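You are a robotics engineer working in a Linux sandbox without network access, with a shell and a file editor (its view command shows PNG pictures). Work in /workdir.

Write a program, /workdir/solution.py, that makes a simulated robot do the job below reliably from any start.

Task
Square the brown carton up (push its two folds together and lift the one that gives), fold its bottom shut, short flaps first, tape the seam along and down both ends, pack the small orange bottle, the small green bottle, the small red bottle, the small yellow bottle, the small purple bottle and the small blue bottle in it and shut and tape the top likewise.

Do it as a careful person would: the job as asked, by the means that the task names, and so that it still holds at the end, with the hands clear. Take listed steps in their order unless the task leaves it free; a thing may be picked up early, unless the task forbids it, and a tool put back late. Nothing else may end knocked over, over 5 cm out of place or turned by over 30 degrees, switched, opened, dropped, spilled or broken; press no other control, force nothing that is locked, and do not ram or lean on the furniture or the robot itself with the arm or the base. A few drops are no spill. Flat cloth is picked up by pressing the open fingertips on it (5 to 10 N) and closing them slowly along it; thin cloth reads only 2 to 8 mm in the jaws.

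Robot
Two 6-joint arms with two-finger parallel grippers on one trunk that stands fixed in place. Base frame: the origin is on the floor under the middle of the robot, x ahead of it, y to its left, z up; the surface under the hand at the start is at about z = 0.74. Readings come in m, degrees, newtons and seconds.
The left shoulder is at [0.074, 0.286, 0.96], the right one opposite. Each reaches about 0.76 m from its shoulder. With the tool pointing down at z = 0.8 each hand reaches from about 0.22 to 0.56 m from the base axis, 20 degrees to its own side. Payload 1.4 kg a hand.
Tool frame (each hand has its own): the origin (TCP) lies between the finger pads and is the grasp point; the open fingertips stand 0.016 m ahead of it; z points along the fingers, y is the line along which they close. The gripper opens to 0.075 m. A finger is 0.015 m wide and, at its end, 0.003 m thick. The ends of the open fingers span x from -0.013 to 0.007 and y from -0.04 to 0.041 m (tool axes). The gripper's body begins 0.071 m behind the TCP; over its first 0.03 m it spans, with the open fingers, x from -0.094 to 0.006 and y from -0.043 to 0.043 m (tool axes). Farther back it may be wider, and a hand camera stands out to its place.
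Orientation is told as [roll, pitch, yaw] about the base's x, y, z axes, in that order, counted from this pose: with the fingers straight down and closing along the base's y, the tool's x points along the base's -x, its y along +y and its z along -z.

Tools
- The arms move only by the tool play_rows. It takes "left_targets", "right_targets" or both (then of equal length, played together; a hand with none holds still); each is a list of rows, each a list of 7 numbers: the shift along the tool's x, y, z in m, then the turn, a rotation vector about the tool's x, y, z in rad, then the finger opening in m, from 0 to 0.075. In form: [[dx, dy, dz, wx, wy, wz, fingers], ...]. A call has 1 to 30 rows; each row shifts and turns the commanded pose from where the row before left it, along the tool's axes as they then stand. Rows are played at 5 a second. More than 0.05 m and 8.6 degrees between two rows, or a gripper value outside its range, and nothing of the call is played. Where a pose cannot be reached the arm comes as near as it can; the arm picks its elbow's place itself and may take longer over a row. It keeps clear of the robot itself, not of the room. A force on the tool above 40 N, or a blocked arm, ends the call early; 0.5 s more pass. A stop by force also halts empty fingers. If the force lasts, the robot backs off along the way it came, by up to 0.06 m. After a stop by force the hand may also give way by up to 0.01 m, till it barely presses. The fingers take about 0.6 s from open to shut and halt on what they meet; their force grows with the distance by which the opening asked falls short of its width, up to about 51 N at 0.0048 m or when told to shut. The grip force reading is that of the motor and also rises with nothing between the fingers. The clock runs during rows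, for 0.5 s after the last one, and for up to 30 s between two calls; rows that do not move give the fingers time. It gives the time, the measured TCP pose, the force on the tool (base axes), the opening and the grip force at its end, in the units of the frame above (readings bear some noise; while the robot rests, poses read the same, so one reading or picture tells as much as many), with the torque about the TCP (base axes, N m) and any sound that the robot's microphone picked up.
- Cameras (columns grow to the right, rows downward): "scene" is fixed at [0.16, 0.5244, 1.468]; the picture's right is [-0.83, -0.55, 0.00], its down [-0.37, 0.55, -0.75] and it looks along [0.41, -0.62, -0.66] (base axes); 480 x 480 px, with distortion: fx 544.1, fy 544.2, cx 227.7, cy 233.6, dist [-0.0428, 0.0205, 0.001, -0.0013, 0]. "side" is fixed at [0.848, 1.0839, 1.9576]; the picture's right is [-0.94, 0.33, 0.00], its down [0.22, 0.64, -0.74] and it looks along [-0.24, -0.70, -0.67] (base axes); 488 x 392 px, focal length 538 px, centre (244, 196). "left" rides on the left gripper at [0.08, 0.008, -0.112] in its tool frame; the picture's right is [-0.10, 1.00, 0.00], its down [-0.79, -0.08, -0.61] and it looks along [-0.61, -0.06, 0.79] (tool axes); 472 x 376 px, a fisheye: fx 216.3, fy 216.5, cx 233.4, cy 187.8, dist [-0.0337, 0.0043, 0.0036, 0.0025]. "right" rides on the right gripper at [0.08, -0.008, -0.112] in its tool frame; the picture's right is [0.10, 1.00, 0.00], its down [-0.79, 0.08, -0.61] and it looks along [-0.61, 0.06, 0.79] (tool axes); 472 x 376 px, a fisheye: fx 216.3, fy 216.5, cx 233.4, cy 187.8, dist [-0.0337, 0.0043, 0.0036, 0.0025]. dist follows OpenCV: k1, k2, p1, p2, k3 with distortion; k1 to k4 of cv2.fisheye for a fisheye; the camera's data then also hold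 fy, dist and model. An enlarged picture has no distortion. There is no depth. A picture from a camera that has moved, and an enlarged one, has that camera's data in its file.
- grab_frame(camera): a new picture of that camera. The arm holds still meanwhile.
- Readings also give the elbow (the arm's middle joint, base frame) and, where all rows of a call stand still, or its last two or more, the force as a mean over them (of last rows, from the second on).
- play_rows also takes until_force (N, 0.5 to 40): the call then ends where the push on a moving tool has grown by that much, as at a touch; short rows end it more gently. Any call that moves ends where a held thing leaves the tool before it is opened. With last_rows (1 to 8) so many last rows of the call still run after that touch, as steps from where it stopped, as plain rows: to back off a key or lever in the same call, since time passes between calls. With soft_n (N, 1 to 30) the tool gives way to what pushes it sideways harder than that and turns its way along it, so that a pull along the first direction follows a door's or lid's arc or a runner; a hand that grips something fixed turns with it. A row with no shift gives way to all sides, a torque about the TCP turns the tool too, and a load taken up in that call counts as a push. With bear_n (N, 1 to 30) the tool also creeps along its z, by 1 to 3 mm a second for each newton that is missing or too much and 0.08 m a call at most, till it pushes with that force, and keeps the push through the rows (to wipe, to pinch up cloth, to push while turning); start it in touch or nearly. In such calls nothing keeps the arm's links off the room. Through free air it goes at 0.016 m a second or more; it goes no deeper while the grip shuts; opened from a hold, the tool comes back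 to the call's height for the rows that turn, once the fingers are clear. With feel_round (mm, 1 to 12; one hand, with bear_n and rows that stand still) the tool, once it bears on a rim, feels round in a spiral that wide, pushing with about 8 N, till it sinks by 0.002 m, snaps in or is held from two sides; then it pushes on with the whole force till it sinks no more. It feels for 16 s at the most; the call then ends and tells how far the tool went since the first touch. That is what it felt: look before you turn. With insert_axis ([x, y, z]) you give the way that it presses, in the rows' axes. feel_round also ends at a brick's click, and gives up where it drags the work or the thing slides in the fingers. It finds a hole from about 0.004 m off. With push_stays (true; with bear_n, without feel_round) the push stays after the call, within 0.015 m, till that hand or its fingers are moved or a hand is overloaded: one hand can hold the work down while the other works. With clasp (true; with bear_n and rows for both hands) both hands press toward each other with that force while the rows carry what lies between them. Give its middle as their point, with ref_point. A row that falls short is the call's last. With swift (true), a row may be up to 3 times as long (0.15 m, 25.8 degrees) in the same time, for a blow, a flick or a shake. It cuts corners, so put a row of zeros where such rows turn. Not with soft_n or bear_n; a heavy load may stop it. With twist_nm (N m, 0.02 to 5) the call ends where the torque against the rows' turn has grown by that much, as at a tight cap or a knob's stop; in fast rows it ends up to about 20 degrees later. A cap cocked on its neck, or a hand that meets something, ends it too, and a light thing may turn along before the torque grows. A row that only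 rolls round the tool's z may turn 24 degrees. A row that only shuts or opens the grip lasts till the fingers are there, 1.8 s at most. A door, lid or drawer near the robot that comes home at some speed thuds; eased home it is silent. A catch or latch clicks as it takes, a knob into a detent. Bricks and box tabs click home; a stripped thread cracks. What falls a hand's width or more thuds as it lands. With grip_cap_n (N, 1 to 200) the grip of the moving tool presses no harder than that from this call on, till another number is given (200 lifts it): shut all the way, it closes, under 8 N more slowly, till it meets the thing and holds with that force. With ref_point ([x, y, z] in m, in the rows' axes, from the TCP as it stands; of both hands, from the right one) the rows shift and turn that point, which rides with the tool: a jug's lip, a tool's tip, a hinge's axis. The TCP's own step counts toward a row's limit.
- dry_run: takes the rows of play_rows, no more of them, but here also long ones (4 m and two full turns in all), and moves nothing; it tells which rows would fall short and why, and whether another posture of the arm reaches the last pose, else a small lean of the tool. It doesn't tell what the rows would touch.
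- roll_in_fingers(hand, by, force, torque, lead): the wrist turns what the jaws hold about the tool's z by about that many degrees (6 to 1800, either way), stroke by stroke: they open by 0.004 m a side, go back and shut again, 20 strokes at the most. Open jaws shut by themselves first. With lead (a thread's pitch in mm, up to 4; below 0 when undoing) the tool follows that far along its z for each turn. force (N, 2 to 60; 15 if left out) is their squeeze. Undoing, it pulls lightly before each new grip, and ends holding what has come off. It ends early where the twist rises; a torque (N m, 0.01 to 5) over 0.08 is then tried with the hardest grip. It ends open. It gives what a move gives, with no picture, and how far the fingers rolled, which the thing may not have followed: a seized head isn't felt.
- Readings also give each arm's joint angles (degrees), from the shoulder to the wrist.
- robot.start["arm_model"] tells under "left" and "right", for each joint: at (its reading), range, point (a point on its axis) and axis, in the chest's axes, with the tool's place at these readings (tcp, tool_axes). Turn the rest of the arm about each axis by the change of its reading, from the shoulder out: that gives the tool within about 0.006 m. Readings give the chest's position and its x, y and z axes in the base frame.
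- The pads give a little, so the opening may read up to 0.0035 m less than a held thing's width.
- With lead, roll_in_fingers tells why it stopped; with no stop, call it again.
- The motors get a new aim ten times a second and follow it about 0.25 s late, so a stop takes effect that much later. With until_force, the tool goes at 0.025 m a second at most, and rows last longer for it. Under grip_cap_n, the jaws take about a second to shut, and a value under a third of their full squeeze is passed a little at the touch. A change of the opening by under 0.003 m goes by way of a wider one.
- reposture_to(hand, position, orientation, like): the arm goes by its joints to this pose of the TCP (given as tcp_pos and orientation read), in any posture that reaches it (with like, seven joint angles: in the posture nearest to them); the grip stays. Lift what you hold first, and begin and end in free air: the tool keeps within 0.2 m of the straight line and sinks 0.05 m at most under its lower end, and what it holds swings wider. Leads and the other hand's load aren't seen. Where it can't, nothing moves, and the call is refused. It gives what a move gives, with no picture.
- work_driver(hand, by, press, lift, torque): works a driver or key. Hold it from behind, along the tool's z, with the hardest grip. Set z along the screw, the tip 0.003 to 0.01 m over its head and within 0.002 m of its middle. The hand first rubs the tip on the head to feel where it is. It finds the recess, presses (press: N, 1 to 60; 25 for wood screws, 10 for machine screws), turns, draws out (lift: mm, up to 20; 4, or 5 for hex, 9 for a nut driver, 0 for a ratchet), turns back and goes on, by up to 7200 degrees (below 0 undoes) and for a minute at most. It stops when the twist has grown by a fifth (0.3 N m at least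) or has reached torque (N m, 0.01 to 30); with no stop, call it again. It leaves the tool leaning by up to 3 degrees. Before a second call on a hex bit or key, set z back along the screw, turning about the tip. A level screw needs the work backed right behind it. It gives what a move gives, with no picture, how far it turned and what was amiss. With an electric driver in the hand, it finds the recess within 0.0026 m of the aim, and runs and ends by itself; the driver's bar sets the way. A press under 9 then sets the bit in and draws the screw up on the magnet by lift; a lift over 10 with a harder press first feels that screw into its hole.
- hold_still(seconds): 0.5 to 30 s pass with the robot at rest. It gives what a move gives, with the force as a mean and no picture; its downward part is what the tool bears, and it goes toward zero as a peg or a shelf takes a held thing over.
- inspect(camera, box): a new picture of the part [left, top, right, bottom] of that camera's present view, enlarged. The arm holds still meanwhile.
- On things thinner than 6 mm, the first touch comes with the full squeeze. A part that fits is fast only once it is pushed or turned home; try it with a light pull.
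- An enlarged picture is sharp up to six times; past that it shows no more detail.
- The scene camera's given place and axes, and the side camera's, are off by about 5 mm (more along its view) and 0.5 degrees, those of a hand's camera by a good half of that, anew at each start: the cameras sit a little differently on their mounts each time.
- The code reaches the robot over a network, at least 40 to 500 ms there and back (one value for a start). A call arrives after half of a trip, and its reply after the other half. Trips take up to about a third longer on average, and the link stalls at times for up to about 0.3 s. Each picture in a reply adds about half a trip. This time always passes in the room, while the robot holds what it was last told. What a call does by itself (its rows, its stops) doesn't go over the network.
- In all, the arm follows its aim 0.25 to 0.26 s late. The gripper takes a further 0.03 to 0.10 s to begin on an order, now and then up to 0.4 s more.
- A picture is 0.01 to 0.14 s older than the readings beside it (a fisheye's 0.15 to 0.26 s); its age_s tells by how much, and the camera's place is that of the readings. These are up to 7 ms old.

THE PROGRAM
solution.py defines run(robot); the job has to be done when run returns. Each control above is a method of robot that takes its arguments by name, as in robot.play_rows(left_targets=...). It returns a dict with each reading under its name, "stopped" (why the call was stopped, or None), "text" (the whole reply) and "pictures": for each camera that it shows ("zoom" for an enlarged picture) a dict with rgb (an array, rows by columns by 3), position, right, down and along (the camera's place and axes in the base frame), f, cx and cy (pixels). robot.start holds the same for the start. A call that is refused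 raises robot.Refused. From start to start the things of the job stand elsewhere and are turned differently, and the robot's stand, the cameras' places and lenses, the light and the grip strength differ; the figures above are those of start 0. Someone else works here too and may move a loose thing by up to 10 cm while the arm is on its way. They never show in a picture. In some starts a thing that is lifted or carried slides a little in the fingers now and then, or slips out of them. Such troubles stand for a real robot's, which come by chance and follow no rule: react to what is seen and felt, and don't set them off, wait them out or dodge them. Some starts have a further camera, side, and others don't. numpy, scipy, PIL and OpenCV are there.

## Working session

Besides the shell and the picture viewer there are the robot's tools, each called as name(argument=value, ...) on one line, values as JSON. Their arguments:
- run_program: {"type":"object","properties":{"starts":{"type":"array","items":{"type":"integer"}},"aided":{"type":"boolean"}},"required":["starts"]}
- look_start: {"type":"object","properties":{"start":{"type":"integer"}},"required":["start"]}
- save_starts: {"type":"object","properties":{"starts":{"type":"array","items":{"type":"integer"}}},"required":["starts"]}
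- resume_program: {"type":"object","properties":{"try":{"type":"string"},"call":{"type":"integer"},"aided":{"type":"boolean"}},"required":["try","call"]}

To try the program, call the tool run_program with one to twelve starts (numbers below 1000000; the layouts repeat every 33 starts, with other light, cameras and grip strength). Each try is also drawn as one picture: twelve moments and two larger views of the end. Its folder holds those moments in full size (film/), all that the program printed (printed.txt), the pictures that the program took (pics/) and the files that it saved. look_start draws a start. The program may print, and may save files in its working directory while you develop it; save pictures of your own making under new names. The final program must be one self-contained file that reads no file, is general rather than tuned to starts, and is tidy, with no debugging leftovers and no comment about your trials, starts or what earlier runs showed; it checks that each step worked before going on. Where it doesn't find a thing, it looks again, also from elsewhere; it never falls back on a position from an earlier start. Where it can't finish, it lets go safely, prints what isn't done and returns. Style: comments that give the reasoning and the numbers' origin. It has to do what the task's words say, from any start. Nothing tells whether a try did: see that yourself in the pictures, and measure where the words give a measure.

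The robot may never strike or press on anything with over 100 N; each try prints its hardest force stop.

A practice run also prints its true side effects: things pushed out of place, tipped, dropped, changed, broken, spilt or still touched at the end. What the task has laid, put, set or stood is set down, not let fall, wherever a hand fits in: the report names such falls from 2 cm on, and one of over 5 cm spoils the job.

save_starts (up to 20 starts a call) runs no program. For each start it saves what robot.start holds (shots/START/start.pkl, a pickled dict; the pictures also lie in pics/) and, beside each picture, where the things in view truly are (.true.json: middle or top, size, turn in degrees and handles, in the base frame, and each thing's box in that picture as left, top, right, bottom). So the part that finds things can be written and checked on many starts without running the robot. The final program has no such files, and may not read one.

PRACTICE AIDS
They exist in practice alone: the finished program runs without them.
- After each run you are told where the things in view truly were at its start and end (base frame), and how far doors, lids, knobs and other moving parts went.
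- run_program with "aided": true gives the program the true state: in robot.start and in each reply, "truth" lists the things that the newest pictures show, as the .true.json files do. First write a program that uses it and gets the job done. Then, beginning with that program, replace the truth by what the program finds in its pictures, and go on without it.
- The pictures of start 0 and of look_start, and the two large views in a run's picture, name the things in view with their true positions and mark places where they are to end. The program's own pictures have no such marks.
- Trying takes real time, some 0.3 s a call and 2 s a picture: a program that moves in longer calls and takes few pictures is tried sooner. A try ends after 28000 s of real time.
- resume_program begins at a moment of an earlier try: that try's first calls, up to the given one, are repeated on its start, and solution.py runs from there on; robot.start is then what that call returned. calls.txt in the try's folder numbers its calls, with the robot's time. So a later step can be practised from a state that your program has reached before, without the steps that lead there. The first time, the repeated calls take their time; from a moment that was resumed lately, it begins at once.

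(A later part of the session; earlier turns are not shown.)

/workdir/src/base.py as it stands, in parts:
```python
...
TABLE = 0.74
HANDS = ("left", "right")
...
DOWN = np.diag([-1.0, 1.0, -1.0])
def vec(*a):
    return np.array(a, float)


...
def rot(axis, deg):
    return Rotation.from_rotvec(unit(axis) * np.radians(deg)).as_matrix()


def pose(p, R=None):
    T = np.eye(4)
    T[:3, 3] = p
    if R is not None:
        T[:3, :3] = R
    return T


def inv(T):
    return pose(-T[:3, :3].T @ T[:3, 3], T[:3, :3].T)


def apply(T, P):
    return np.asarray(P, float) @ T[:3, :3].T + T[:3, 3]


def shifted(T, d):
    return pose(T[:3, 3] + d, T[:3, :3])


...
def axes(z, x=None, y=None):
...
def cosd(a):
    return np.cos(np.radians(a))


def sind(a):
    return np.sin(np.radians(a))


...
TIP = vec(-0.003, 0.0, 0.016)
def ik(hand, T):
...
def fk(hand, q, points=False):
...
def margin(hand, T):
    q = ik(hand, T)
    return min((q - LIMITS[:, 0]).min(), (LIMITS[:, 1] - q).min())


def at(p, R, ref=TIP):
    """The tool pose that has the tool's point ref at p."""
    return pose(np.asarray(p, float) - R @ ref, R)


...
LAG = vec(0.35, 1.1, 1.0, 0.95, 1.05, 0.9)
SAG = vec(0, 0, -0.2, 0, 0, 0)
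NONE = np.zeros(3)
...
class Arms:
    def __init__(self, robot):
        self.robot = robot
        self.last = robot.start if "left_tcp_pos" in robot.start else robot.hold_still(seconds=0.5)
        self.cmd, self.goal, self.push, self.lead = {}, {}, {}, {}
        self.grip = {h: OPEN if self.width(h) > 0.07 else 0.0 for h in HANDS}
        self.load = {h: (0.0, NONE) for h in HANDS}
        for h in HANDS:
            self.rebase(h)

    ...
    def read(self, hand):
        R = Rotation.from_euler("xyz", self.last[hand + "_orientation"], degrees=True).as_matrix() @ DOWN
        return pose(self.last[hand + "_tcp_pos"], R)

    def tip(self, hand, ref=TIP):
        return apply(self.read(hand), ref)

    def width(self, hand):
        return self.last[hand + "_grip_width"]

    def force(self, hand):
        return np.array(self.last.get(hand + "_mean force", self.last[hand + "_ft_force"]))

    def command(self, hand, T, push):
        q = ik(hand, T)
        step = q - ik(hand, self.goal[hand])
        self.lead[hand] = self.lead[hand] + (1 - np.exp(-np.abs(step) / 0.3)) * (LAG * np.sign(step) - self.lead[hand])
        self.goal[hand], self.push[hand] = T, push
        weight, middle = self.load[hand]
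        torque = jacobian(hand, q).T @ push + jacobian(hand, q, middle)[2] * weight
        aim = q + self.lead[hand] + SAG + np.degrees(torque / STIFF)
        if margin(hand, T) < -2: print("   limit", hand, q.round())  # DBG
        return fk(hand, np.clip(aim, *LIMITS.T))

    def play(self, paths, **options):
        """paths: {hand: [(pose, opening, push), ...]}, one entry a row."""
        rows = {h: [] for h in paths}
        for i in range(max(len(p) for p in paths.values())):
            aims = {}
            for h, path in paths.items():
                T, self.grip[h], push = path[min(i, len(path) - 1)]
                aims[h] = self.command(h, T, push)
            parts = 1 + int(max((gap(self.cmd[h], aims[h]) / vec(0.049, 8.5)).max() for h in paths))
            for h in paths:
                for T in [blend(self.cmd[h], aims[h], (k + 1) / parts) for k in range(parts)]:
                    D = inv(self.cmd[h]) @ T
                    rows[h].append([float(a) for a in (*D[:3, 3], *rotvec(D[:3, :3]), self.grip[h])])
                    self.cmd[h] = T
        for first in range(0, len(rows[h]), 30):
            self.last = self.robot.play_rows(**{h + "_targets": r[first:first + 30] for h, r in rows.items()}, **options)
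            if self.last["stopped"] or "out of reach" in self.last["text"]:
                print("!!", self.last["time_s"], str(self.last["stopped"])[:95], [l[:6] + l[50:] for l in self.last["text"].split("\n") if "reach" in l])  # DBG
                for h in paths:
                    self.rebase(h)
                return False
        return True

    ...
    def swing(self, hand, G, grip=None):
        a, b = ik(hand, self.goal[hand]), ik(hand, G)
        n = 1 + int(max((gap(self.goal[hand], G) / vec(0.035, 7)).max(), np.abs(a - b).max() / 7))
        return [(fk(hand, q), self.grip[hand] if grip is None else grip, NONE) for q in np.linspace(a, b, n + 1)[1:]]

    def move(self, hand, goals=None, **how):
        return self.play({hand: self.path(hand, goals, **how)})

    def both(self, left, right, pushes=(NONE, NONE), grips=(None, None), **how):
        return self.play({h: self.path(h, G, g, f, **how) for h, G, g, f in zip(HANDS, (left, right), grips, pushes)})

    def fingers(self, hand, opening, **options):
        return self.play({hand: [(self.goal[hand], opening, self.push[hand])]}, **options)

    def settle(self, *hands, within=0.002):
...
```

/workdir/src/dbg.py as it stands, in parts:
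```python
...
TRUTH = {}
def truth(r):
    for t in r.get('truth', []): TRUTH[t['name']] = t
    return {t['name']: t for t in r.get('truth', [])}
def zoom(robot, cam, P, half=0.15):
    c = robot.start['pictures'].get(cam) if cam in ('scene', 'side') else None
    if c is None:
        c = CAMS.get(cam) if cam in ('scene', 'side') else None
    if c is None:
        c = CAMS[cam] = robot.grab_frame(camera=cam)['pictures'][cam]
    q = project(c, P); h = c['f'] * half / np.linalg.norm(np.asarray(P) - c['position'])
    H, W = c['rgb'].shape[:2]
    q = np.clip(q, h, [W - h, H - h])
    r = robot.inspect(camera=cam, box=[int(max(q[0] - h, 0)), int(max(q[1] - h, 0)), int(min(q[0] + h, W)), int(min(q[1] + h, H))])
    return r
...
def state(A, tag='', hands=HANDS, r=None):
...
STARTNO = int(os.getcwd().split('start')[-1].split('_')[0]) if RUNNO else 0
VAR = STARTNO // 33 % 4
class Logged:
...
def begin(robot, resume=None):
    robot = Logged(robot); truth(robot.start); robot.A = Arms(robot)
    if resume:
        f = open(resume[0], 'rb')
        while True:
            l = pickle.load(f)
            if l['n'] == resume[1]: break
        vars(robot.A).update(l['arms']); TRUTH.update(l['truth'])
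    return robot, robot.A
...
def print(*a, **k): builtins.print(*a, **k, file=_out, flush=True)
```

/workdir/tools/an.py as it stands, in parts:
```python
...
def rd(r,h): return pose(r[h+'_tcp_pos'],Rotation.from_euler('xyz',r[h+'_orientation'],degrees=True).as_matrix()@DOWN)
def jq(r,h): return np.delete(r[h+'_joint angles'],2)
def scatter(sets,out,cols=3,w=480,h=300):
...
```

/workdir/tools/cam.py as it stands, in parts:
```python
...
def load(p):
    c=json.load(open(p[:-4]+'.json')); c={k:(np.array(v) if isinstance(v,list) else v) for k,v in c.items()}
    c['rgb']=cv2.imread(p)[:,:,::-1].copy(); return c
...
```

View /workdir/v/a.png

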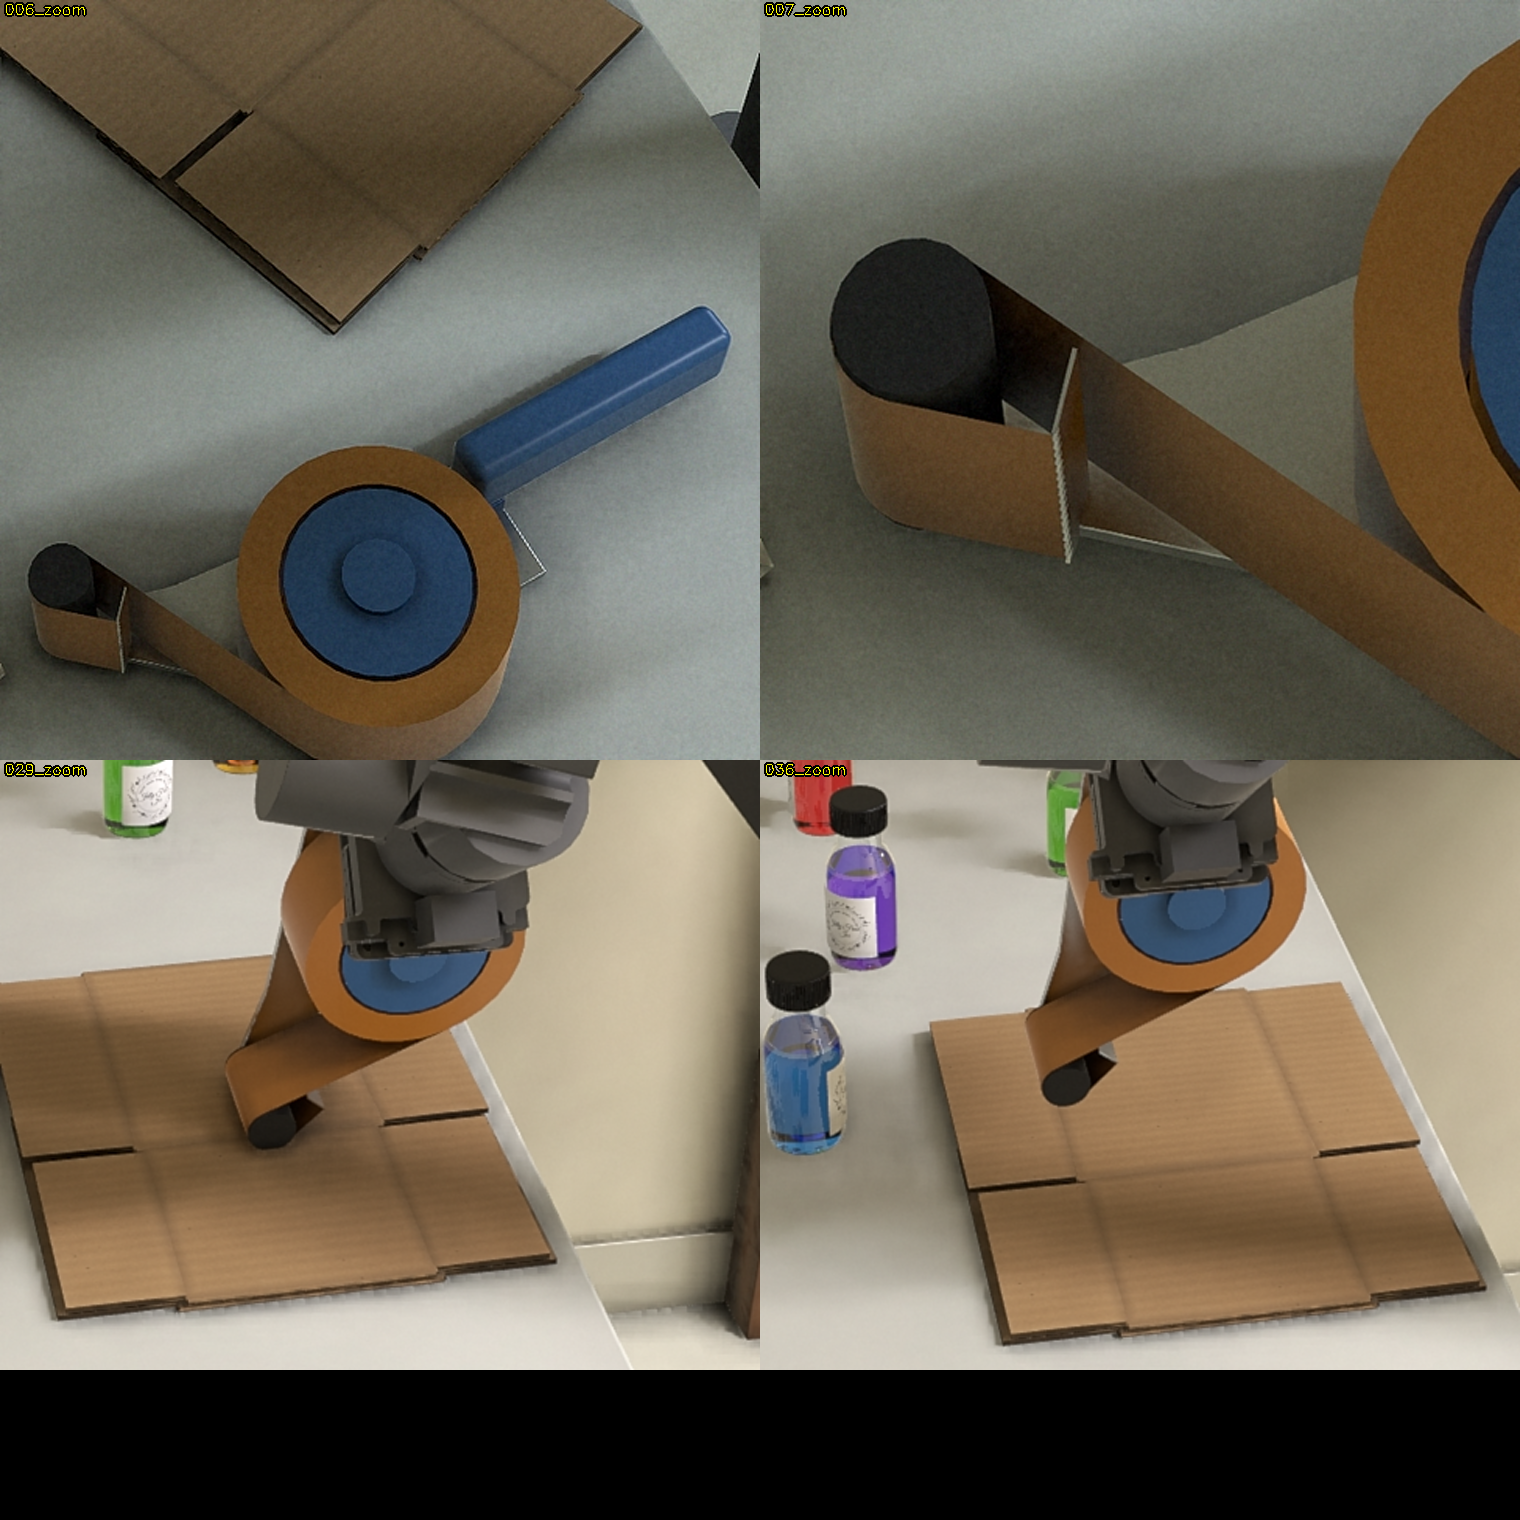

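```bash
cd /workdir
python3 - <<'E'
s=open('src/base.py').read()
s=s.replace('''        self.lead[hand] = self.lead[hand] + (1 - np.exp(-np.abs(step) / 0.3)) * (LAG * np.sign(step) - self.lead[hand])
''','''        if np.abs(step).max() > 1e-6:
            self.lead[hand] = np.clip(step / 0.2 * CREEP, -LAG, LAG)
''').replace("SAG = vec","CREEP = vec(6, 10, 8, 3, 4, 2.5)\nSAG = vec")
open('src/base.py','w').write(s)
s=open('src/dbg.py').read()
s=s.replace("robot = Logged(robot); truth(robot.start);","""import json, glob
    for f in glob.glob('/workdir/shots/%d/pics/*.true.json' % (STARTNO % 33)): truth({'truth': json.load(open(f))})
    if STARTNO % 33 == 5: TRUTH['blue tape gun'] = dict(centre=[0.537, 0.359, 0.769], yaw=13, tilt=0)
    robot = Logged(robot); truth(robot.start);""")
open('src/dbg.py','w').write(s)
E
head -c 100 shots/5/pics/000_side.true.json
cat > src/e6.py <<'E'

def run(robot):
    robot, A = begin(robot)
    V = VAR; print('variant', V)
    c = TRUTH['brown carton']
    C = pose(vec(*c['centre'][:2], TABLE), rot(Z, c['yaw'])); u, v = C[:3, 0], C[:3, 1]
    P = lambda a, b, z: apply(pose(vec(*TRUTH['brown carton']['centre'][:2], TABLE), rot(Z, TRUTH['brown carton']['yaw'])), vec(a, b, z))
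    RL = lambda l: rot(v, -l) @ axes(-Z, x=-v)
    RR = lambda l: rot(v, l) @ axes(-Z, x=-v)
    def table(h, p, R, ref=TIP):
        A.move(h, at(p + 0.012 * Z, R, ref)); A.settle(h)
        A.move(h, at(p - 0.004 * Z, R, ref), push=-2 * Z, speed=0.03)
        return A.tip(h, ref)[2] - TABLE
    if V >= 2:
        g = TRUTH['blue tape gun']; G = pose(vec(*g['centre']), rot(Z, g['yaw']))
        H = at(vec(-0.042, -0.02, -0.018), rot(Y, -40) @ DOWN)
        T = G @ H
        A.play({'left': A.swing('left', shifted(T, 0.1 * Z), 0.05)})
        A.move('left', T, speed=0.08); A.settle('left')
        A.fingers('left', 0)
        A.load['left'] = (4.3, apply(inv(H), vec(0.02, 0, 0)))
        A.move('left', shifted(T, 0.2 * Z))
        ROLLER = vec(0.142, -0.051, 0)
        def U(x, z, a, roll=-3): return at(vec(x, 0.06, 0.763 + z), rot(X, -roll) @ rot(Y, a) @ np.column_stack([-Z, -X, Y]), ROLLER) @ H
        A.play({'left': A.swing('left', U(0.43, 0.1, 0))})
        for a, F in (((0, 12), (-28, 10)), ((35, 6), (35, 12)))[V - 2]:
            A.move('left', U(0.43, 0.02, a)); A.settle('left'); state(A, 'above', ['left'])
            A.move('left', U(0.43, 0, a), push=-F * Z, speed=0.03); state(A, 'press', ['left'])
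            A.move('left', U(0.43, 0, a, 3), push=-F * Z, speed=0.03); state(A, 'press', ['left'])
            A.move('left', U(0.47, 0, a, -8), push=-F * Z, speed=0.03); state(A, 'roll', ['left'])
            A.move('left', U(0.51, 0, a), push=-F * Z, speed=0.03); state(A, 'roll', ['left'])
            zoom(robot, 'side', vec(0.48, 0.06, 0.8), 0.15)
            A.move('left', U(0.51, 0.04, a), speed=0.05); state(A, 'up', ['left'])
            zoom(robot, 'side', vec(0.48, 0.06, 0.8), 0.15)
        return
    hold = (P(0.075, 0.0, 0.01), P(0.06, -0.04, 0.01))[V]
    lean = (35, 45)[V]; uu = (0.11, 0.175)[V]
    R = axes(-Z * cosd(lean) + v * sind(lean), y=v + Z); w = (0.0, 0.03)[V]
    if margin('right', at(P(uu, -0.14, 0), R)) < margin('right', at(P(uu, -0.14, 0), R @ rot(Z, 180))): R = R @ rot(Z, 180)
    ref = TIP + vec(0, -np.sign(R[2, 1]) * (w / 2 + 0.003), 0)
    A.play({'left': A.swing('left', at(hold + 0.1 * Z, RL(30)), 0), 'right': A.swing('right', at(P(uu, -0.14, 0.15), R, ref), w)})
    A.both(at(hold + 0.02 * Z, RL(30)), at(P(uu, -0.132, 0.02), R, ref))
    A.move('left', at(hold, RL(30)), push=-14 * Z, speed=0.04)
    z0 = table('right', P(uu, -0.132, 0), R, ref); print('z0', z0)
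    hv = (0.002, 0.0015)[V]
    A.move('right', at(P(uu, -0.132, z0 + hv), R, ref), speed=0.02); A.settle('right', within=0.001); state(A, 'hover')
    r0 = (0.05, 0.035)[V]
    A.move('right', at(P(uu, -0.066 - r0, z0 + hv), R, ref), push=3 * v, speed=0.03); state(A, 'in')
    robot.inspect(camera='right', box=[160, 100, 310, 220])
    for a in (5, 15, 30, 50, 70, 90, 110):
        A.move('right', at(P(uu, -0.066 - r0 * cosd(a), z0 + 0.003 + r0 * 0.8 * sind(a)), R, ref), push=4 * v + 2 * Z * cosd(a), speed=0.04); state(A, 'a%d' % a, ['right'])
        if a in (30, 110): robot.grab_frame(camera='right')
    A.move('right', at(P(uu, -0.16, 0.08), R, ref)); state(A, 'off', [])
    A.move('left', at(hold + 0.12 * Z, RL(30)))
    A.last = robot.hold_still(seconds=3); state(A, 'later', [])
    zoom(robot, 'side', P(0.05, 0, 0.05), 0.2)
    if TRUTH['brown carton back bottom flap']['now'] > -20: return
    A.play({'right': A.swing('right', at(P(0.21, -0.05, 0.12), RR(40)), 0.02)})
    RP = rot(u, 30) @ RL(10)
    A.move('left', [at(P(0.055, -0.13, 0.1), RP), at(P(0.055, -0.125, 0.025), RP)]); A.settle('left')
    A.move('left', at(P(0.055, -0.078, 0.015), RP), speed=0.04); state(A, 'pin?')
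    A.move('left', at(P(0.055, -0.078, 0.003), RP), push=-12 * Z, speed=0.04); state(A, 'pin'); robot.grab_frame(camera='left')
    R = RR(40); ref = TIP + vec(0, -np.sign(R[2, 1]) * 0.013, 0)
    z0 = table('right', P(0.205, -0.05, 0), R, ref)
    A.move('right', at(P(0.205, -0.05, z0 + 0.0015), R, ref), speed=0.02)
    for a in (0, 5, 12, 20, 30, 45, 60):
        A.move('right', at(P(0.08 + 0.10 * cosd(a), -0.05, z0 + 0.0015 + 0.10 * sind(a)), R, ref), push=-4 * u + 2 * Z * (a > 0), speed=0.05); state(A, 'w%d' % a)
    zoom(robot, 'side', P(0.05, 0, 0.05), 0.2)
    A.move('right', at(P(0.21, -0.05, 0.14), R, ref)); state(A, 'released')
E
tools/mk base.py dbg.py e6.py
```

```text
{"time_s": 0.0, "things": [{"name": "brown carton", "centre": [0.481, 0.116, 0.742], "size": [0.16, 
```

run_program(starts=[5,38,71,104], aided=true)

```text
start 5: the program crashed; ended at 0 s after 0 calls; force stops 0; side effects: none; picture: runs/013_start5/film.png
truly, at the start (base frame, m): brown carton middle [0.481, 0.116, 0.742], turned -89.0 degrees; small orange bottle middle [0.412, -0.312, 0.793], turned -34.0 degrees; brown carton inside top [0.425, 0.115, 0.798], turned -89.0 degrees; small green bottle middle [0.491, -0.244, 0.793], turned -158.0 degrees; small red bottle middle [0.644, -0.321, 0.793], turned 69.0 degrees; small yellow bottle middle [0.715, -0.163, 0.793], turned 74.0 degrees; small purple bottle middle [0.632, -0.158, 0.793], turned 142.0 degrees; small blue bottle middle [0.678, 0.016, 0.793], turned -94.0 degrees; brown carton front bottom flap middle [0.39, 0.114, 0.742], turned to 0.0 degrees (shut 90.0, open 0.0); brown carton back bottom flap middle [0.393, 0.004, 0.749], turned to 0.0 degrees (shut 90.0, open 0.0); brown carton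 left bottom flap middle [0.394, 0.139, 0.748], turned to 0.0 degrees (shut 90.0, open 0.0); brown carton left wall middle [0.481, 0.141, 0.748], turned to 2.0 degrees (shut 90.0, open 0.0); brown carton back wall middle [0.483, 0.006, 0.749], turned to 178.0 degrees (shut 90.0, open 0.0); brown carton left top flap middle [0.568, 0.142, 0.748], turned to 0.0 degrees (shut 90.0, open 0.0); brown carton front top flap middle [0.572, 0.117, 0.742], turned to 0.0 degrees (shut 90.0, open 0.0); brown carton back top flap middle [0.574, 0.008, 0.749], turned to 0.0 degrees (shut 90.0, open 0.0)
truly, at the end (base frame, m): brown carton middle [0.481, 0.116, 0.742], turned -89.0 degrees; small orange bottle middle [0.412, -0.312, 0.793], turned -34.0 degrees; brown carton inside top [0.425, 0.115, 0.798], turned -89.0 degrees; small green bottle middle [0.491, -0.244, 0.793], turned -158.0 degrees; small red bottle middle [0.644, -0.321, 0.793], turned 69.0 degrees; small yellow bottle middle [0.715, -0.163, 0.793], turned 74.0 degrees; small purple bottle middle [0.632, -0.158, 0.793], turned 142.0 degrees; small blue bottle middle [0.678, 0.016, 0.793], turned -94.0 degrees; brown carton front bottom flap middle [0.39, 0.114, 0.742], turned to 0.0 degrees (shut 90.0, open 0.0); brown carton back bottom flap middle [0.393, 0.004, 0.749], turned to 0.0 degrees (shut 90.0, open 0.0); brown carton left bottom flap middle [0.394, 0.139, 0.748], turned to 0.0 degrees (shut 90.0, open 0.0); brown carton left wall middle [0.481, 0.141, 0.748], turned to 2.0 degrees (shut 90.0, open 0.0); brown carton back wall middle [0.483, 0.006, 0.749], turned to 178.0 degrees (shut 90.0, open 0.0); brown carton left top flap middle [0.568, 0.142, 0.748], turned to 0.0 degrees (shut 90.0, open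 0.0); brown carton front top flap middle [0.572, 0.117, 0.742], turned to 0.0 degrees (shut 90.0, open 0.0); brown carton back top flap middle [0.574, 0.008, 0.749], turned to 0.0 degrees (shut 90.0, open 0.0)
truly, parts that move: brown carton front bottom flap turns from 90 (shut) to 0 (open) degrees: 0 at the start, 0 to 0 on the way, 0 at the end; brown carton back bottom flap turns from 90 (shut) to 0 (open) degrees: 0 at the start, 0 to 0 on the way, 0 at the end; brown carton left bottom flap turns from 90 (shut) to 0 (open) degrees: 0 at the start, 0 to 0 on the way, 0 at the end; brown carton left wall turns from 90 (shut) to 0 (open) degrees: 2 at the start, 2 to 2 on the way, 2 at the end; brown carton back wall turns from 90 (shut) to 0 (open) degrees: 178 at the start, 178 to 178 on the way, 178 at the end; brown carton left top flap turns from 90 (shut) to 0 (open) degrees: 0 at the start, 0 to 0 on the way, 0 at the end; brown carton front top flap turns from 90 (shut) to 0 (open) degrees: 0 at the start, 0 to 0 on the way, 0 at the end; brown carton back top flap turns from 90 (shut) to 0 (open) degrees: 0 at the start, 0 to 0 on the way, 0 at the end
Traceback (most recent call last):
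  File "solution.py", line 346, in run
    robot, A = begin(robot)
               ~~~~~^^^^^^^
  File "solution.py", line 331, in begin
    for f in glob.glob('/workdir/shots/%d/pics/*.true.json' % (STARTNO % 33)): truth({'truth': json.load(open(f))})
                                                                               ~~~~~^^^^^^^^^^^^^^^^^^^^^^^^^^^^^^^
  File "solution.py", line 285, in truth
    for t in r.get('truth', []): TRUTH[t['name']] = t
                                       ~^^^^^^^^
TypeError: string indices must be integers, not 'str'

start 38: the program crashed; ended at 0 s after 0 calls; force stops 0; side effects: none; picture: runs/013_start38/film.png
truly, at the start (base frame, m): brown carton middle [0.481, 0.116, 0.742], turned -89.0 degrees; small orange bottle middle [0.412, -0.312, 0.793], turned -34.0 degrees; brown carton inside top [0.425, 0.115, 0.798], turned -89.0 degrees; small green bottle middle [0.491, -0.244, 0.793], turned -158.0 degrees; small red bottle middle [0.644, -0.321, 0.793], turned 69.0 degrees; small yellow bottle middle [0.715, -0.163, 0.793], turned 74.0 degrees; small purple bottle middle [0.632, -0.158, 0.793], turned 142.0 degrees; small blue bottle middle [0.678, 0.016, 0.793], turned -94.0 degrees; brown carton back bottom flap middle [0.393, 0.004, 0.749], turned to 0.0 degrees (shut 90.0, open 0.0); brown carton front bottom flap middle [0.39, 0.114, 0.742], turned to 0.0 degrees (shut 90.0, open 0.0); brown carton left bottom flap middle [0.394, 0.139, 0.748], turned to 0.0 degrees (shut 90.0, open 0.0); brown carton back wall middle [0.483, 0.006, 0.749], turned to 178.0 degrees (shut 90.0, open 0.0); brown carton left wall middle [0.481, 0.141, 0.748], turned to 2.0 degrees (shut 90.0, open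 0.0); brown carton right wall middle [0.484, -0.02, 0.744], turned to 2.0 degrees (shut 90.0, open 0.0); brown carton back top flap middle [0.574, 0.008, 0.749], turned to 0.0 degrees (shut 90.0, open 0.0); brown carton left top flap middle [0.568, 0.142, 0.748], turned to 0.0 degrees (shut 90.0, open 0.0)
truly, at the end (base frame, m): brown carton middle [0.481, 0.116, 0.742], turned -89.0 degrees; small orange bottle middle [0.412, -0.312, 0.793], turned -34.0 degrees; brown carton inside top [0.425, 0.115, 0.798], turned -89.0 degrees; small green bottle middle [0.491, -0.244, 0.793], turned -158.0 degrees; small red bottle middle [0.644, -0.321, 0.793], turned 69.0 degrees; small yellow bottle middle [0.715, -0.163, 0.793], turned 74.0 degrees; small purple bottle middle [0.632, -0.158, 0.793], turned 142.0 degrees; small blue bottle middle [0.678, 0.016, 0.793], turned -94.0 degrees; brown carton back bottom flap middle [0.393, 0.004, 0.749], turned to 0.0 degrees (shut 90.0, open 0.0); brown carton front bottom flap middle [0.39, 0.114, 0.742], turned to 0.0 degrees (shut 90.0, open 0.0); brown carton left bottom flap middle [0.394, 0.139, 0.748], turned to 0.0 degrees (shut 90.0, open 0.0); brown carton back wall middle [0.483, 0.006, 0.749], turned to 178.0 degrees (shut 90.0, open 0.0); brown carton left wall middle [0.481, 0.141, 0.748], turned to 2.0 degrees (shut 90.0, open 0.0); brown carton right wall middle [0.484, -0.02, 0.744], turned to 2.0 degrees (shut 90.0, open 0.0); brown carton back top flap middle [0.574, 0.008, 0.749], turned to 0.0 degrees (shut 90.0, open 0.0); brown carton left top flap middle [0.568, 0.142, 0.748], turned to 0.0 degrees (shut 90.0, open 0.0)
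truly, parts that move: brown carton back bottom flap turns from 90 (shut) to 0 (open) degrees: 0 at the start, 0 to 0 on the way, 0 at the end; brown carton front bottom flap turns from 90 (shut) to 0 (open) degrees: 0 at the start, 0 to 0 on the way, 0 at the end; brown carton left bottom flap turns from 90 (shut) to 0 (open) degrees: 0 at the start, 0 to 0 on the way, 0 at the end; brown carton back wall turns from 90 (shut) to 0 (open) degrees: 178 at the start, 178 to 178 on the way, 178 at the end; brown carton left wall turns from 90 (shut) to 0 (open) degrees: 2 at the start, 2 to 2 on the way, 2 at the end; brown carton right wall turns from 90 (shut) to 0 (open) degrees: 2 at the start, 2 to 2 on the way, 2 at the end; brown carton back top flap turns from 90 (shut) to 0 (open) degrees: 0 at the start, 0 to 0 on the way, 0 at the end; brown carton left top flap turns from 90 (shut) to 0 (open) degrees: 0 at the start, 0 to 0 on the way, 0 at the end
Traceback (most recent call last):
  File "solution.py", line 346, in run
    robot, A = begin(robot)
               ~~~~~^^^^^^^
  File "solution.py", line 331, in begin
    for f in glob.glob('/workdir/shots/%d/pics/*.true.json' % (STARTNO % 33)): truth({'truth': json.load(open(f))})
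                                                                               ~~~~~^^^^^^^^^^^^^^^^^^^^^^^^^^^^^^^
  File "solution.py", line 285, in truth
    for t in r.get('truth', []): TRUTH[t['name']] = t
                                       ~^^^^^^^^
TypeError: string indices must be integers, not 'str'

start 71: the program crashed; ended at 0 s after 0 calls; force stops 0; side effects: none; picture: runs/013_start71/film.png
truly, at the start (base frame, m): brown carton middle [0.481, 0.116, 0.742], turned -89.0 degrees; small orange bottle middle [0.412, -0.312, 0.793], turned -34.0 degrees; brown carton inside top [0.425, 0.115, 0.798], turned -89.0 degrees; small green bottle middle [0.491, -0.244, 0.793], turned -158.0 degrees; small red bottle middle [0.644, -0.321, 0.793], turned 69.0 degrees; small yellow bottle middle [0.715, -0.163, 0.793], turned 74.0 degrees; small purple bottle middle [0.632, -0.158, 0.793], turned 142.0 degrees; small blue bottle middle [0.678, 0.016, 0.793], turned -94.0 degrees; brown carton back bottom flap middle [0.393, 0.004, 0.749], turned to 0.0 degrees (shut 90.0, open 0.0); brown carton front bottom flap middle [0.39, 0.114, 0.742], turned to 0.0 degrees (shut 90.0, open 0.0); brown carton left bottom flap middle [0.394, 0.139, 0.748], turned to 0.0 degrees (shut 90.0, open 0.0); brown carton back wall middle [0.483, 0.006, 0.749], turned to 178.0 degrees (shut 90.0, open 0.0); brown carton left wall middle [0.481, 0.141, 0.748], turned to 2.0 degrees (shut 90.0, open 0.0); brown carton right wall middle [0.484, -0.02, 0.744], turned to 2.0 degrees (shut 90.0, open 0.0); brown carton back top flap middle [0.574, 0.008, 0.749], turned to 0.0 degrees (shut 90.0, open 0.0); brown carton left top flap middle [0.568,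 0.142, 0.748], turned to 0.0 degrees (shut 90.0, open 0.0)
truly, at the end (base frame, m): brown carton middle [0.481, 0.116, 0.742], turned -89.0 degrees; small orange bottle middle [0.412, -0.312, 0.793], turned -34.0 degrees; brown carton inside top [0.425, 0.115, 0.798], turned -89.0 degrees; small green bottle middle [0.491, -0.244, 0.793], turned -158.0 degrees; small red bottle middle [0.644, -0.321, 0.793], turned 69.0 degrees; small yellow bottle middle [0.715, -0.163, 0.793], turned 74.0 degrees; small purple bottle middle [0.632, -0.158, 0.793], turned 142.0 degrees; small blue bottle middle [0.678, 0.016, 0.793], turned -94.0 degrees; brown carton back bottom flap middle [0.393, 0.004, 0.749], turned to 0.0 degrees (shut 90.0, open 0.0); brown carton front bottom flap middle [0.39, 0.114, 0.742], turned to 0.0 degrees (shut 90.0, open 0.0); brown carton left bottom flap middle [0.394, 0.139, 0.748], turned to 0.0 degrees (shut 90.0, open 0.0); brown carton back wall middle [0.483, 0.006, 0.749], turned to 178.0 degrees (shut 90.0, open 0.0); brown carton left wall middle [0.481, 0.141, 0.748], turned to 2.0 degrees (shut 90.0, open 0.0); brown carton right wall middle [0.484, -0.02, 0.744], turned to 2.0 degrees (shut 90.0, open 0.0); brown carton back top flap middle [0.574, 0.008, 0.749], turned to 0.0 degrees (shut 90.0, open 0.0); brown carton left top flap middle [0.568, 0.142, 0.748], turned to 0.0 degrees (shut 90.0, open 0.0)
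truly, parts that move: brown carton back bottom flap turns from 90 (shut) to 0 (open) degrees: 0 at the start, 0 to 0 on the way, 0 at the end; brown carton front bottom flap turns from 90 (shut) to 0 (open) degrees: 0 at the start, 0 to 0 on the way, 0 at the end; brown carton left bottom flap turns from 90 (shut) to 0 (open) degrees: 0 at the start, 0 to 0 on the way, 0 at the end; brown carton back wall turns from 90 (shut) to 0 (open) degrees: 178 at the start, 178 to 178 on the way, 178 at the end; brown carton left wall turns from 90 (shut) to 0 (open) degrees: 2 at the start, 2 to 2 on the way, 2 at the end; brown carton right wall turns from 90 (shut) to 0 (open) degrees: 2 at the start, 2 to 2 on the way, 2 at the end; brown carton back top flap turns from 90 (shut) to 0 (open) degrees: 0 at the start, 0 to 0 on the way, 0 at the end; brown carton left top flap turns from 90 (shut) to 0 (open) degrees: 0 at the start, 0 to 0 on the way, 0 at the end
Traceback (most recent call last):
  File "solution.py", line 346, in run
    robot, A = begin(robot)
               ~~~~~^^^^^^^
  File "solution.py", line 331, in begin
    for f in glob.glob('/workdir/shots/%d/pics/*.true.json' % (STARTNO % 33)): truth({'truth': json.load(open(f))})
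                                                                               ~~~~~^^^^^^^^^^^^^^^^^^^^^^^^^^^^^^^
  File "solution.py", line 285, in truth
    for t in r.get('truth', []): TRUTH[t['name']] = t
                                       ~^^^^^^^^
TypeError: string indices must be integers, not 'str'

start 104: the program crashed; ended at 0 s after 0 calls; force stops 0; side effects: none; picture: runs/013_start104/film.png
truly, at the start (base frame, m): brown carton middle [0.481, 0.116, 0.742], turned -89.0 degrees; small orange bottle middle [0.412, -0.312, 0.793], turned -34.0 degrees; brown carton inside top [0.425, 0.115, 0.798], turned -89.0 degrees; small green bottle middle [0.491, -0.244, 0.793], turned -158.0 degrees; small red bottle middle [0.644, -0.321, 0.793], turned 69.0 degrees; small yellow bottle middle [0.715, -0.163, 0.793], turned 74.0 degrees; small purple bottle middle [0.632, -0.158, 0.793], turned 142.0 degrees; small blue bottle middle [0.678, 0.016, 0.793], turned -94.0 degrees; folded blue t-shirt middle [0.495, 0.615, 0.771], turned -179.0 degrees; blue tape gun middle [0.537, 0.359, 0.769], turned 13.0 degrees; folded white t-shirt middle [0.501, 0.61, 0.75], turned 179.0 degrees; brown carton left bottom flap middle [0.394, 0.139, 0.748], turned to 0.0 degrees (shut 90.0, open 0.0); brown carton front bottom flap middle [0.39, 0.114, 0.742], turned to 0.0 degrees (shut 90.0, open 0.0); brown carton left wall middle [0.481, 0.141, 0.748], turned to 2.0 degrees (shut 90.0, open 0.0)
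truly, at the end (base frame, m): brown carton middle [0.481, 0.116, 0.742], turned -89.0 degrees; small orange bottle middle [0.412, -0.312, 0.793], turned -34.0 degrees; brown carton inside top [0.425, 0.115, 0.798], turned -89.0 degrees; small green bottle middle [0.491, -0.244, 0.793], turned -158.0 degrees; small red bottle middle [0.644, -0.321, 0.793], turned 69.0 degrees; small yellow bottle middle [0.715, -0.163, 0.793], turned 74.0 degrees; small purple bottle middle [0.632, -0.158, 0.793], turned 142.0 degrees; small blue bottle middle [0.678, 0.016, 0.793], turned -94.0 degrees; folded blue t-shirt middle [0.495, 0.615, 0.771], turned -179.0 degrees; blue tape gun middle [0.537, 0.359, 0.769], turned 13.0 degrees; folded white t-shirt middle [0.501, 0.61, 0.75], turned 179.0 degrees; brown carton left bottom flap middle [0.394, 0.139, 0.748], turned to 0.0 degrees (shut 90.0, open 0.0); brown carton front bottom flap middle [0.39, 0.114, 0.742], turned to 0.0 degrees (shut 90.0, open 0.0); brown carton left wall middle [0.481, 0.141, 0.748], turned to 2.0 degrees (shut 90.0, open 0.0)
truly, parts that move: brown carton left bottom flap turns from 90 (shut) to 0 (open) degrees: 0 at the start, 0 to 0 on the way, 0 at the end; brown carton front bottom flap turns from 90 (shut) to 0 (open) degrees: 0 at the start, 0 to 0 on the way, 0 at the end; brown carton left wall turns from 90 (shut) to 0 (open) degrees: 2 at the start, 2 to 2 on the way, 2 at the end
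Traceback (most recent call last):
  File "solution.py", line 346, in run
    robot, A = begin(robot)
               ~~~~~^^^^^^^
  File "solution.py", line 331, in begin
    for f in glob.glob('/workdir/shots/%d/pics/*.true.json' % (STARTNO % 33)): truth({'truth': json.load(open(f))})
                                                                               ~~~~~^^^^^^^^^^^^^^^^^^^^^^^^^^^^^^^
  File "solution.py", line 285, in truth
    for t in r.get('truth', []): TRUTH[t['name']] = t
                                       ~^^^^^^^^
TypeError: string indices must be integers, not 'str'
```

```bash
cd /workdir; for d in $(tools/last 4); do cat $d/out.txt | cut -c1-200; done
```

```text
(no output)
```

```bash
cd /workdir; sed -i "s/json.load(open(f))})/json.load(open(f))['things']})/" src/dbg.py
cat > tools/mock.py <<'E'
"""kinematic stand-in for smoke tests: mock.py start [start...]"""
import sys,pickle,runpy,json,glob,io,contextlib
from an import *
def body(h,T,w):
    S=[]
    for s in (-1,1):
        for x,z,r in [(-.003,.012,.004),(-.008,-.01,.009),(-.008,-.04,.012),(-.035,-.035,.012),(-.07,-.06,.014)]: S.append((x,s*(w/2+r*.6),z,r))
        for x in (-.01,-.078): S.append((x,s*(.045-w/4),-.085,.017))
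    S+=[(-.044,0,z,.032) for z in (-.1,-.13,-.1665)]+[(.08,0,-.112,.018),(.04,0,-.125,.008)]
    S=np.array(S); P=apply(T,S[:,:3]); J=fk(h,ik(h,T),True)[1]
    return np.vstack([P,np.linspace(J[1],J[2],6)]),np.r_[S[:,3],[.035]*6]
class Robot:
    class Refused(Exception): pass
    def __init__(s,n):
        s.start=pickle.load(open('/workdir/shots/%d/start.pkl'%(n%33),'rb')); s.T={h:rd(s.start,h) for h in HANDS}; s.w={h:.075 for h in HANDS}; s.t=0; s.n=0
    def reply(s):
        s.n+=1; r=dict(time_s=s.t,stopped=None,text='',pictures=s.start['pictures'])
        for h in HANDS:
            r.update({h+'_tcp_pos':s.T[h][:3,3],h+'_orientation':Rotation.from_matrix(s.T[h][:3,:3]@DOWN).as_euler('xyz',degrees=True),h+'_ft_force':[0,0,0],h+'_moment':[0,0,0],h+'_grip_width':s.w[h],h+'_grip_force':0,h+'_joint angles':np.insert(ik(h,s.T[h]),2,0)})
        return r
    def play_rows(s,**k):
        hs=[h for h in HANDS if h+'_targets' in k]; n=len(k[hs[0]+'_targets']); assert 1<=n<=30; worst=1; low=9
        for i in range(n):
            for h in hs:
                r=np.array(k[h+'_targets'][i]); assert np.linalg.norm(r[:3])<=.05 and np.degrees(np.linalg.norm(r[3:6]))<=8.6 and 0<=r[6]<=.075,r
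                s.T[h]=s.T[h]@pose(r[:3],Rotation.from_rotvec(r[3:6]).as_matrix()); s.w[h]=r[6]
            (a,ra),(b,rb)=[body(h,s.T[h],s.w[h]) for h in HANDS]
            worst=min(worst,(np.linalg.norm(a[:,None]-b,axis=2)-ra[:,None]-rb).min())
        if worst<.008: print('   call %d: arms %.0f mm apart'%(s.n+1,worst*1000))
        s.t+=n*.2+.8; return s.reply()
    def __getattr__(s,name):
        def f(**k):
            r=s.reply(); r['pictures']=dict(r['pictures'],zoom=r['pictures']['scene']); return r
        return f
if __name__=='__main__':
    for n in map(int,sys.argv[1:]):
        g={}; exec(compile(open('/workdir/solution.py').read(),'solution.py','exec'),g); g['STARTNO']=n; g['VAR']=n//33%4; g['state']=lambda *a,**k:None; g['MOCK']=True
        os.chdir('/tmp'); r=Robot(n); g['run'](r); print('mock',n,'ok %.0f s %d calls'%(r.t,r.n))
E
tools/mk base.py dbg.py e6.py; python3 tools/mock.py 5 38 71 104
```

```text
variant 0
z0 -0.0172048023965381
mock 5 ok 31 s 27 calls
variant 1
z0 -0.01296778756913064
mock 38 ok 31 s 27 calls
variant 2
mock 71 ok 45 s 30 calls
variant 3
   limit left [ 12.  62.  33.  99.  38. 110.]
   limit left [ 12.  75. -29. 112.  37. 109.]
   limit left [ 12.  75. -29. 112.  37. 109.]
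   limit left [ 12.  75. -29. 112.  37. 109.]
   limit left [ 12.  75. -29. 112.  37. 109.]
   limit left [ 12.  75. -26. 111.  37. 109.]
   limit left [ 12.  76. -23. 111.  37. 109.]
   limit left [ 12.  77. -20. 110.  37. 109.]
   limit left [ 12.  77. -17. 110.  37. 109.]
   limit left [ 11.  78. -16. 110.  36. 107.]
   limit left [ 10.  78. -14. 111.  35. 105.]
   limit left [ 10.  79. -14. 112.  34. 103.]
   limit left [  9.  79. -14. 113.  33. 101.]
   limit left [ 10.  79. -24. 112.  34. 102.]
   limit left [ 10.  78. -35. 112.  35. 104.]
   limit left [ 10.  78. -46. 111.  35. 105.]
   limit left [ 11.  78. -58. 110.  36. 107.]
   limit left [ 11.  78. -70. 109.  37. 108.]
   limit left [ 12.  77. -83. 109.  38. 110.]
   limit left [ 12.  77. -95. 108.  39. 111.]
   limit left [  13.   77. -109.  108.   40.  112.]
   limit left [  13.   77. -122.  107.   41.  114.]
   limit left [  13.   77. -134.  108.   41.  113.]
   limit left [  12.   77. -145.  108.   40.  112.]
   limit left [  12.   78. -157.  108.   40.  111.]
   limit left [  12.   78. -169.  108.   39.  110.]
   limit left [  11.   78. -181.  109.   39.  109.]
   limit left [  11.   78. -194.  109.   39.  108.]
   limit left [  11.   79. -206.  109.   38.  108.]
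   limit left [  10.   79. -219.  110.   38.  107.]
   limit left [  10.   78. -224.  110.   38.  107.]
   limit left [  10.   77. -228.  111.   38.  107.]
   limit left [  10.   77. -233.  112.   38.  107.]
   limit left [  10.   76. -239.  113.   38.  107.]
   limit left [  10.   75. -244.  113.   38.  107.]
   limit left [  11.   75. -169.  113.   38.  107.]
   limit left [ 11.  75. -97. 112.  37. 108.]
   limit left [ 12.  75. -29. 112.  37. 109.]
   limit left [ 12.  75. -29. 112.  37. 109.]
   limit left [ 12.  75. -29. 112.  37. 109.]
   limit left [ 12.  75. -29. 112.  37. 109.]
   limit left [ 12.  75. -26. 111.  37. 109.]
   limit left [ 12.  76. -24. 111.  37. 109.]
   limit left [ 12.  76. -22. 110.  37. 109.]
   limit left [ 12.  77. -19. 110.  37. 109.]
   limit left [ 12.  77. -17. 110.  37. 109.]
   limit left [ 11.  78. -16. 110.  36. 107.]
   limit left [ 10.  78. -14. 111.  35. 105.]
   limit left [ 10.  79. -14. 112.  34. 103.]
   limit left [  9.  79. -14. 113.  33. 101.]
   limit left [ 10.  79. -24. 112.  34. 102.]
   limit left [ 10.  78. -35. 112.  35. 104.]
   limit left [ 10.  78. -46. 111.  35. 105.]
   limit left [ 11.  78. -58. 110.  36. 107.]
   limit left [ 11.  78. -70. 109.  37. 108.]
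   limit left [ 12.  77. -83. 109.  38. 110.]
   limit left [ 12.  77. -95. 108.  39. 111.]
   limit left [  13.   77. -109.  108.   40.  112.]
   limit left [  13.   77. -122.  107.   41.  114.]
   limit left [  13.   77. -134.  108.   41.  113.]
   limit left [  12.   77. -145.  108.   40.  112.]
   limit left [  12.   78. -157.  108.   40.  111.]
   limit left [  12.   78. -169.  108.   39.  110.]
   limit left [  11.   78. -181.  109.   39.  109.]
   limit left [  11.   78. -194.  109.   39.  108.]
   limit left [  11.   79. -206.  109.   38.  108.]
   limit left [  10.   79. -219.  110.   38.  107.]
   limit left [  10.   78. -224.  110.   38.  107.]
   limit left [  10.   77. -228.  111.   38.  107.]
   limit left [  10.   77. -233.  112.   38.  107.]
   limit left [  10.   76. -239.  113.   38.  107.]
   limit left [  10.   75. -244.  113.   38.  107.]
mock 104 ok 46 s 30 calls
```

```bash
cd /workdir; python3 - <<'E'
s=open('src/base.py').read()
s=s.replace('''        if margin(hand, T) < -2: print("   limit", hand, q.round())  # DBG
''','').replace('''        rows = {h: [] for h in paths}
''','''        rows = {h: [] for h in paths}
        for h, p in paths.items():  # DBG
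            T = min((r[0] for r in p), key=lambda T: margin(h, T))  # DBG
            if margin(h, T) < -1: print("   limit", h, ik(h, T).round())  # DBG
''')
open('src/base.py','w').write(s)
s=open('src/e6.py').read()
s=s.replace("def U(x, z, a, roll=-3): return at(vec(x, 0.06, 0.763 + z), rot","def U(x, z, a, roll=-3): return at(vec(x, 0.06, 0.763 + z) if V == 2 else vec(0.95 - x, 0.14, 0.761 + z), rot(Z, 170 * (V - 2)) @ rot").replace("(35, 6), (35, 12)","(25, 6), (50, 12)").replace("U(0.43, 0.1, 0)","U(0.43, 0.1, 25 * (V - 2))").replace("vec(0.48, 0.06, 0.8)","vec(0.48, 0.1, 0.8)")
open('src/e6.py','w').write(s)
E
tools/mk base.py dbg.py e6.py; python3 tools/mock.py 104
```

```text
variant 3
   limit left [ 38.  48.  41. 101. 141. -45.]
   limit left [ 38.  46.  51.  93. 141. -45.]
mock 104 ok 45 s 30 calls
```

```bash
cd /workdir; sed -i 's/(25, 6), (50, 12)/(37, 6), (55, 12)/; s/25 \* (V - 2)/45 * (V - 2)/' src/e6.py; tools/mk base.py dbg.py e6.py; python3 tools/mock.py 104
```

```text
variant 3
mock 104 ok 44 s 30 calls
```

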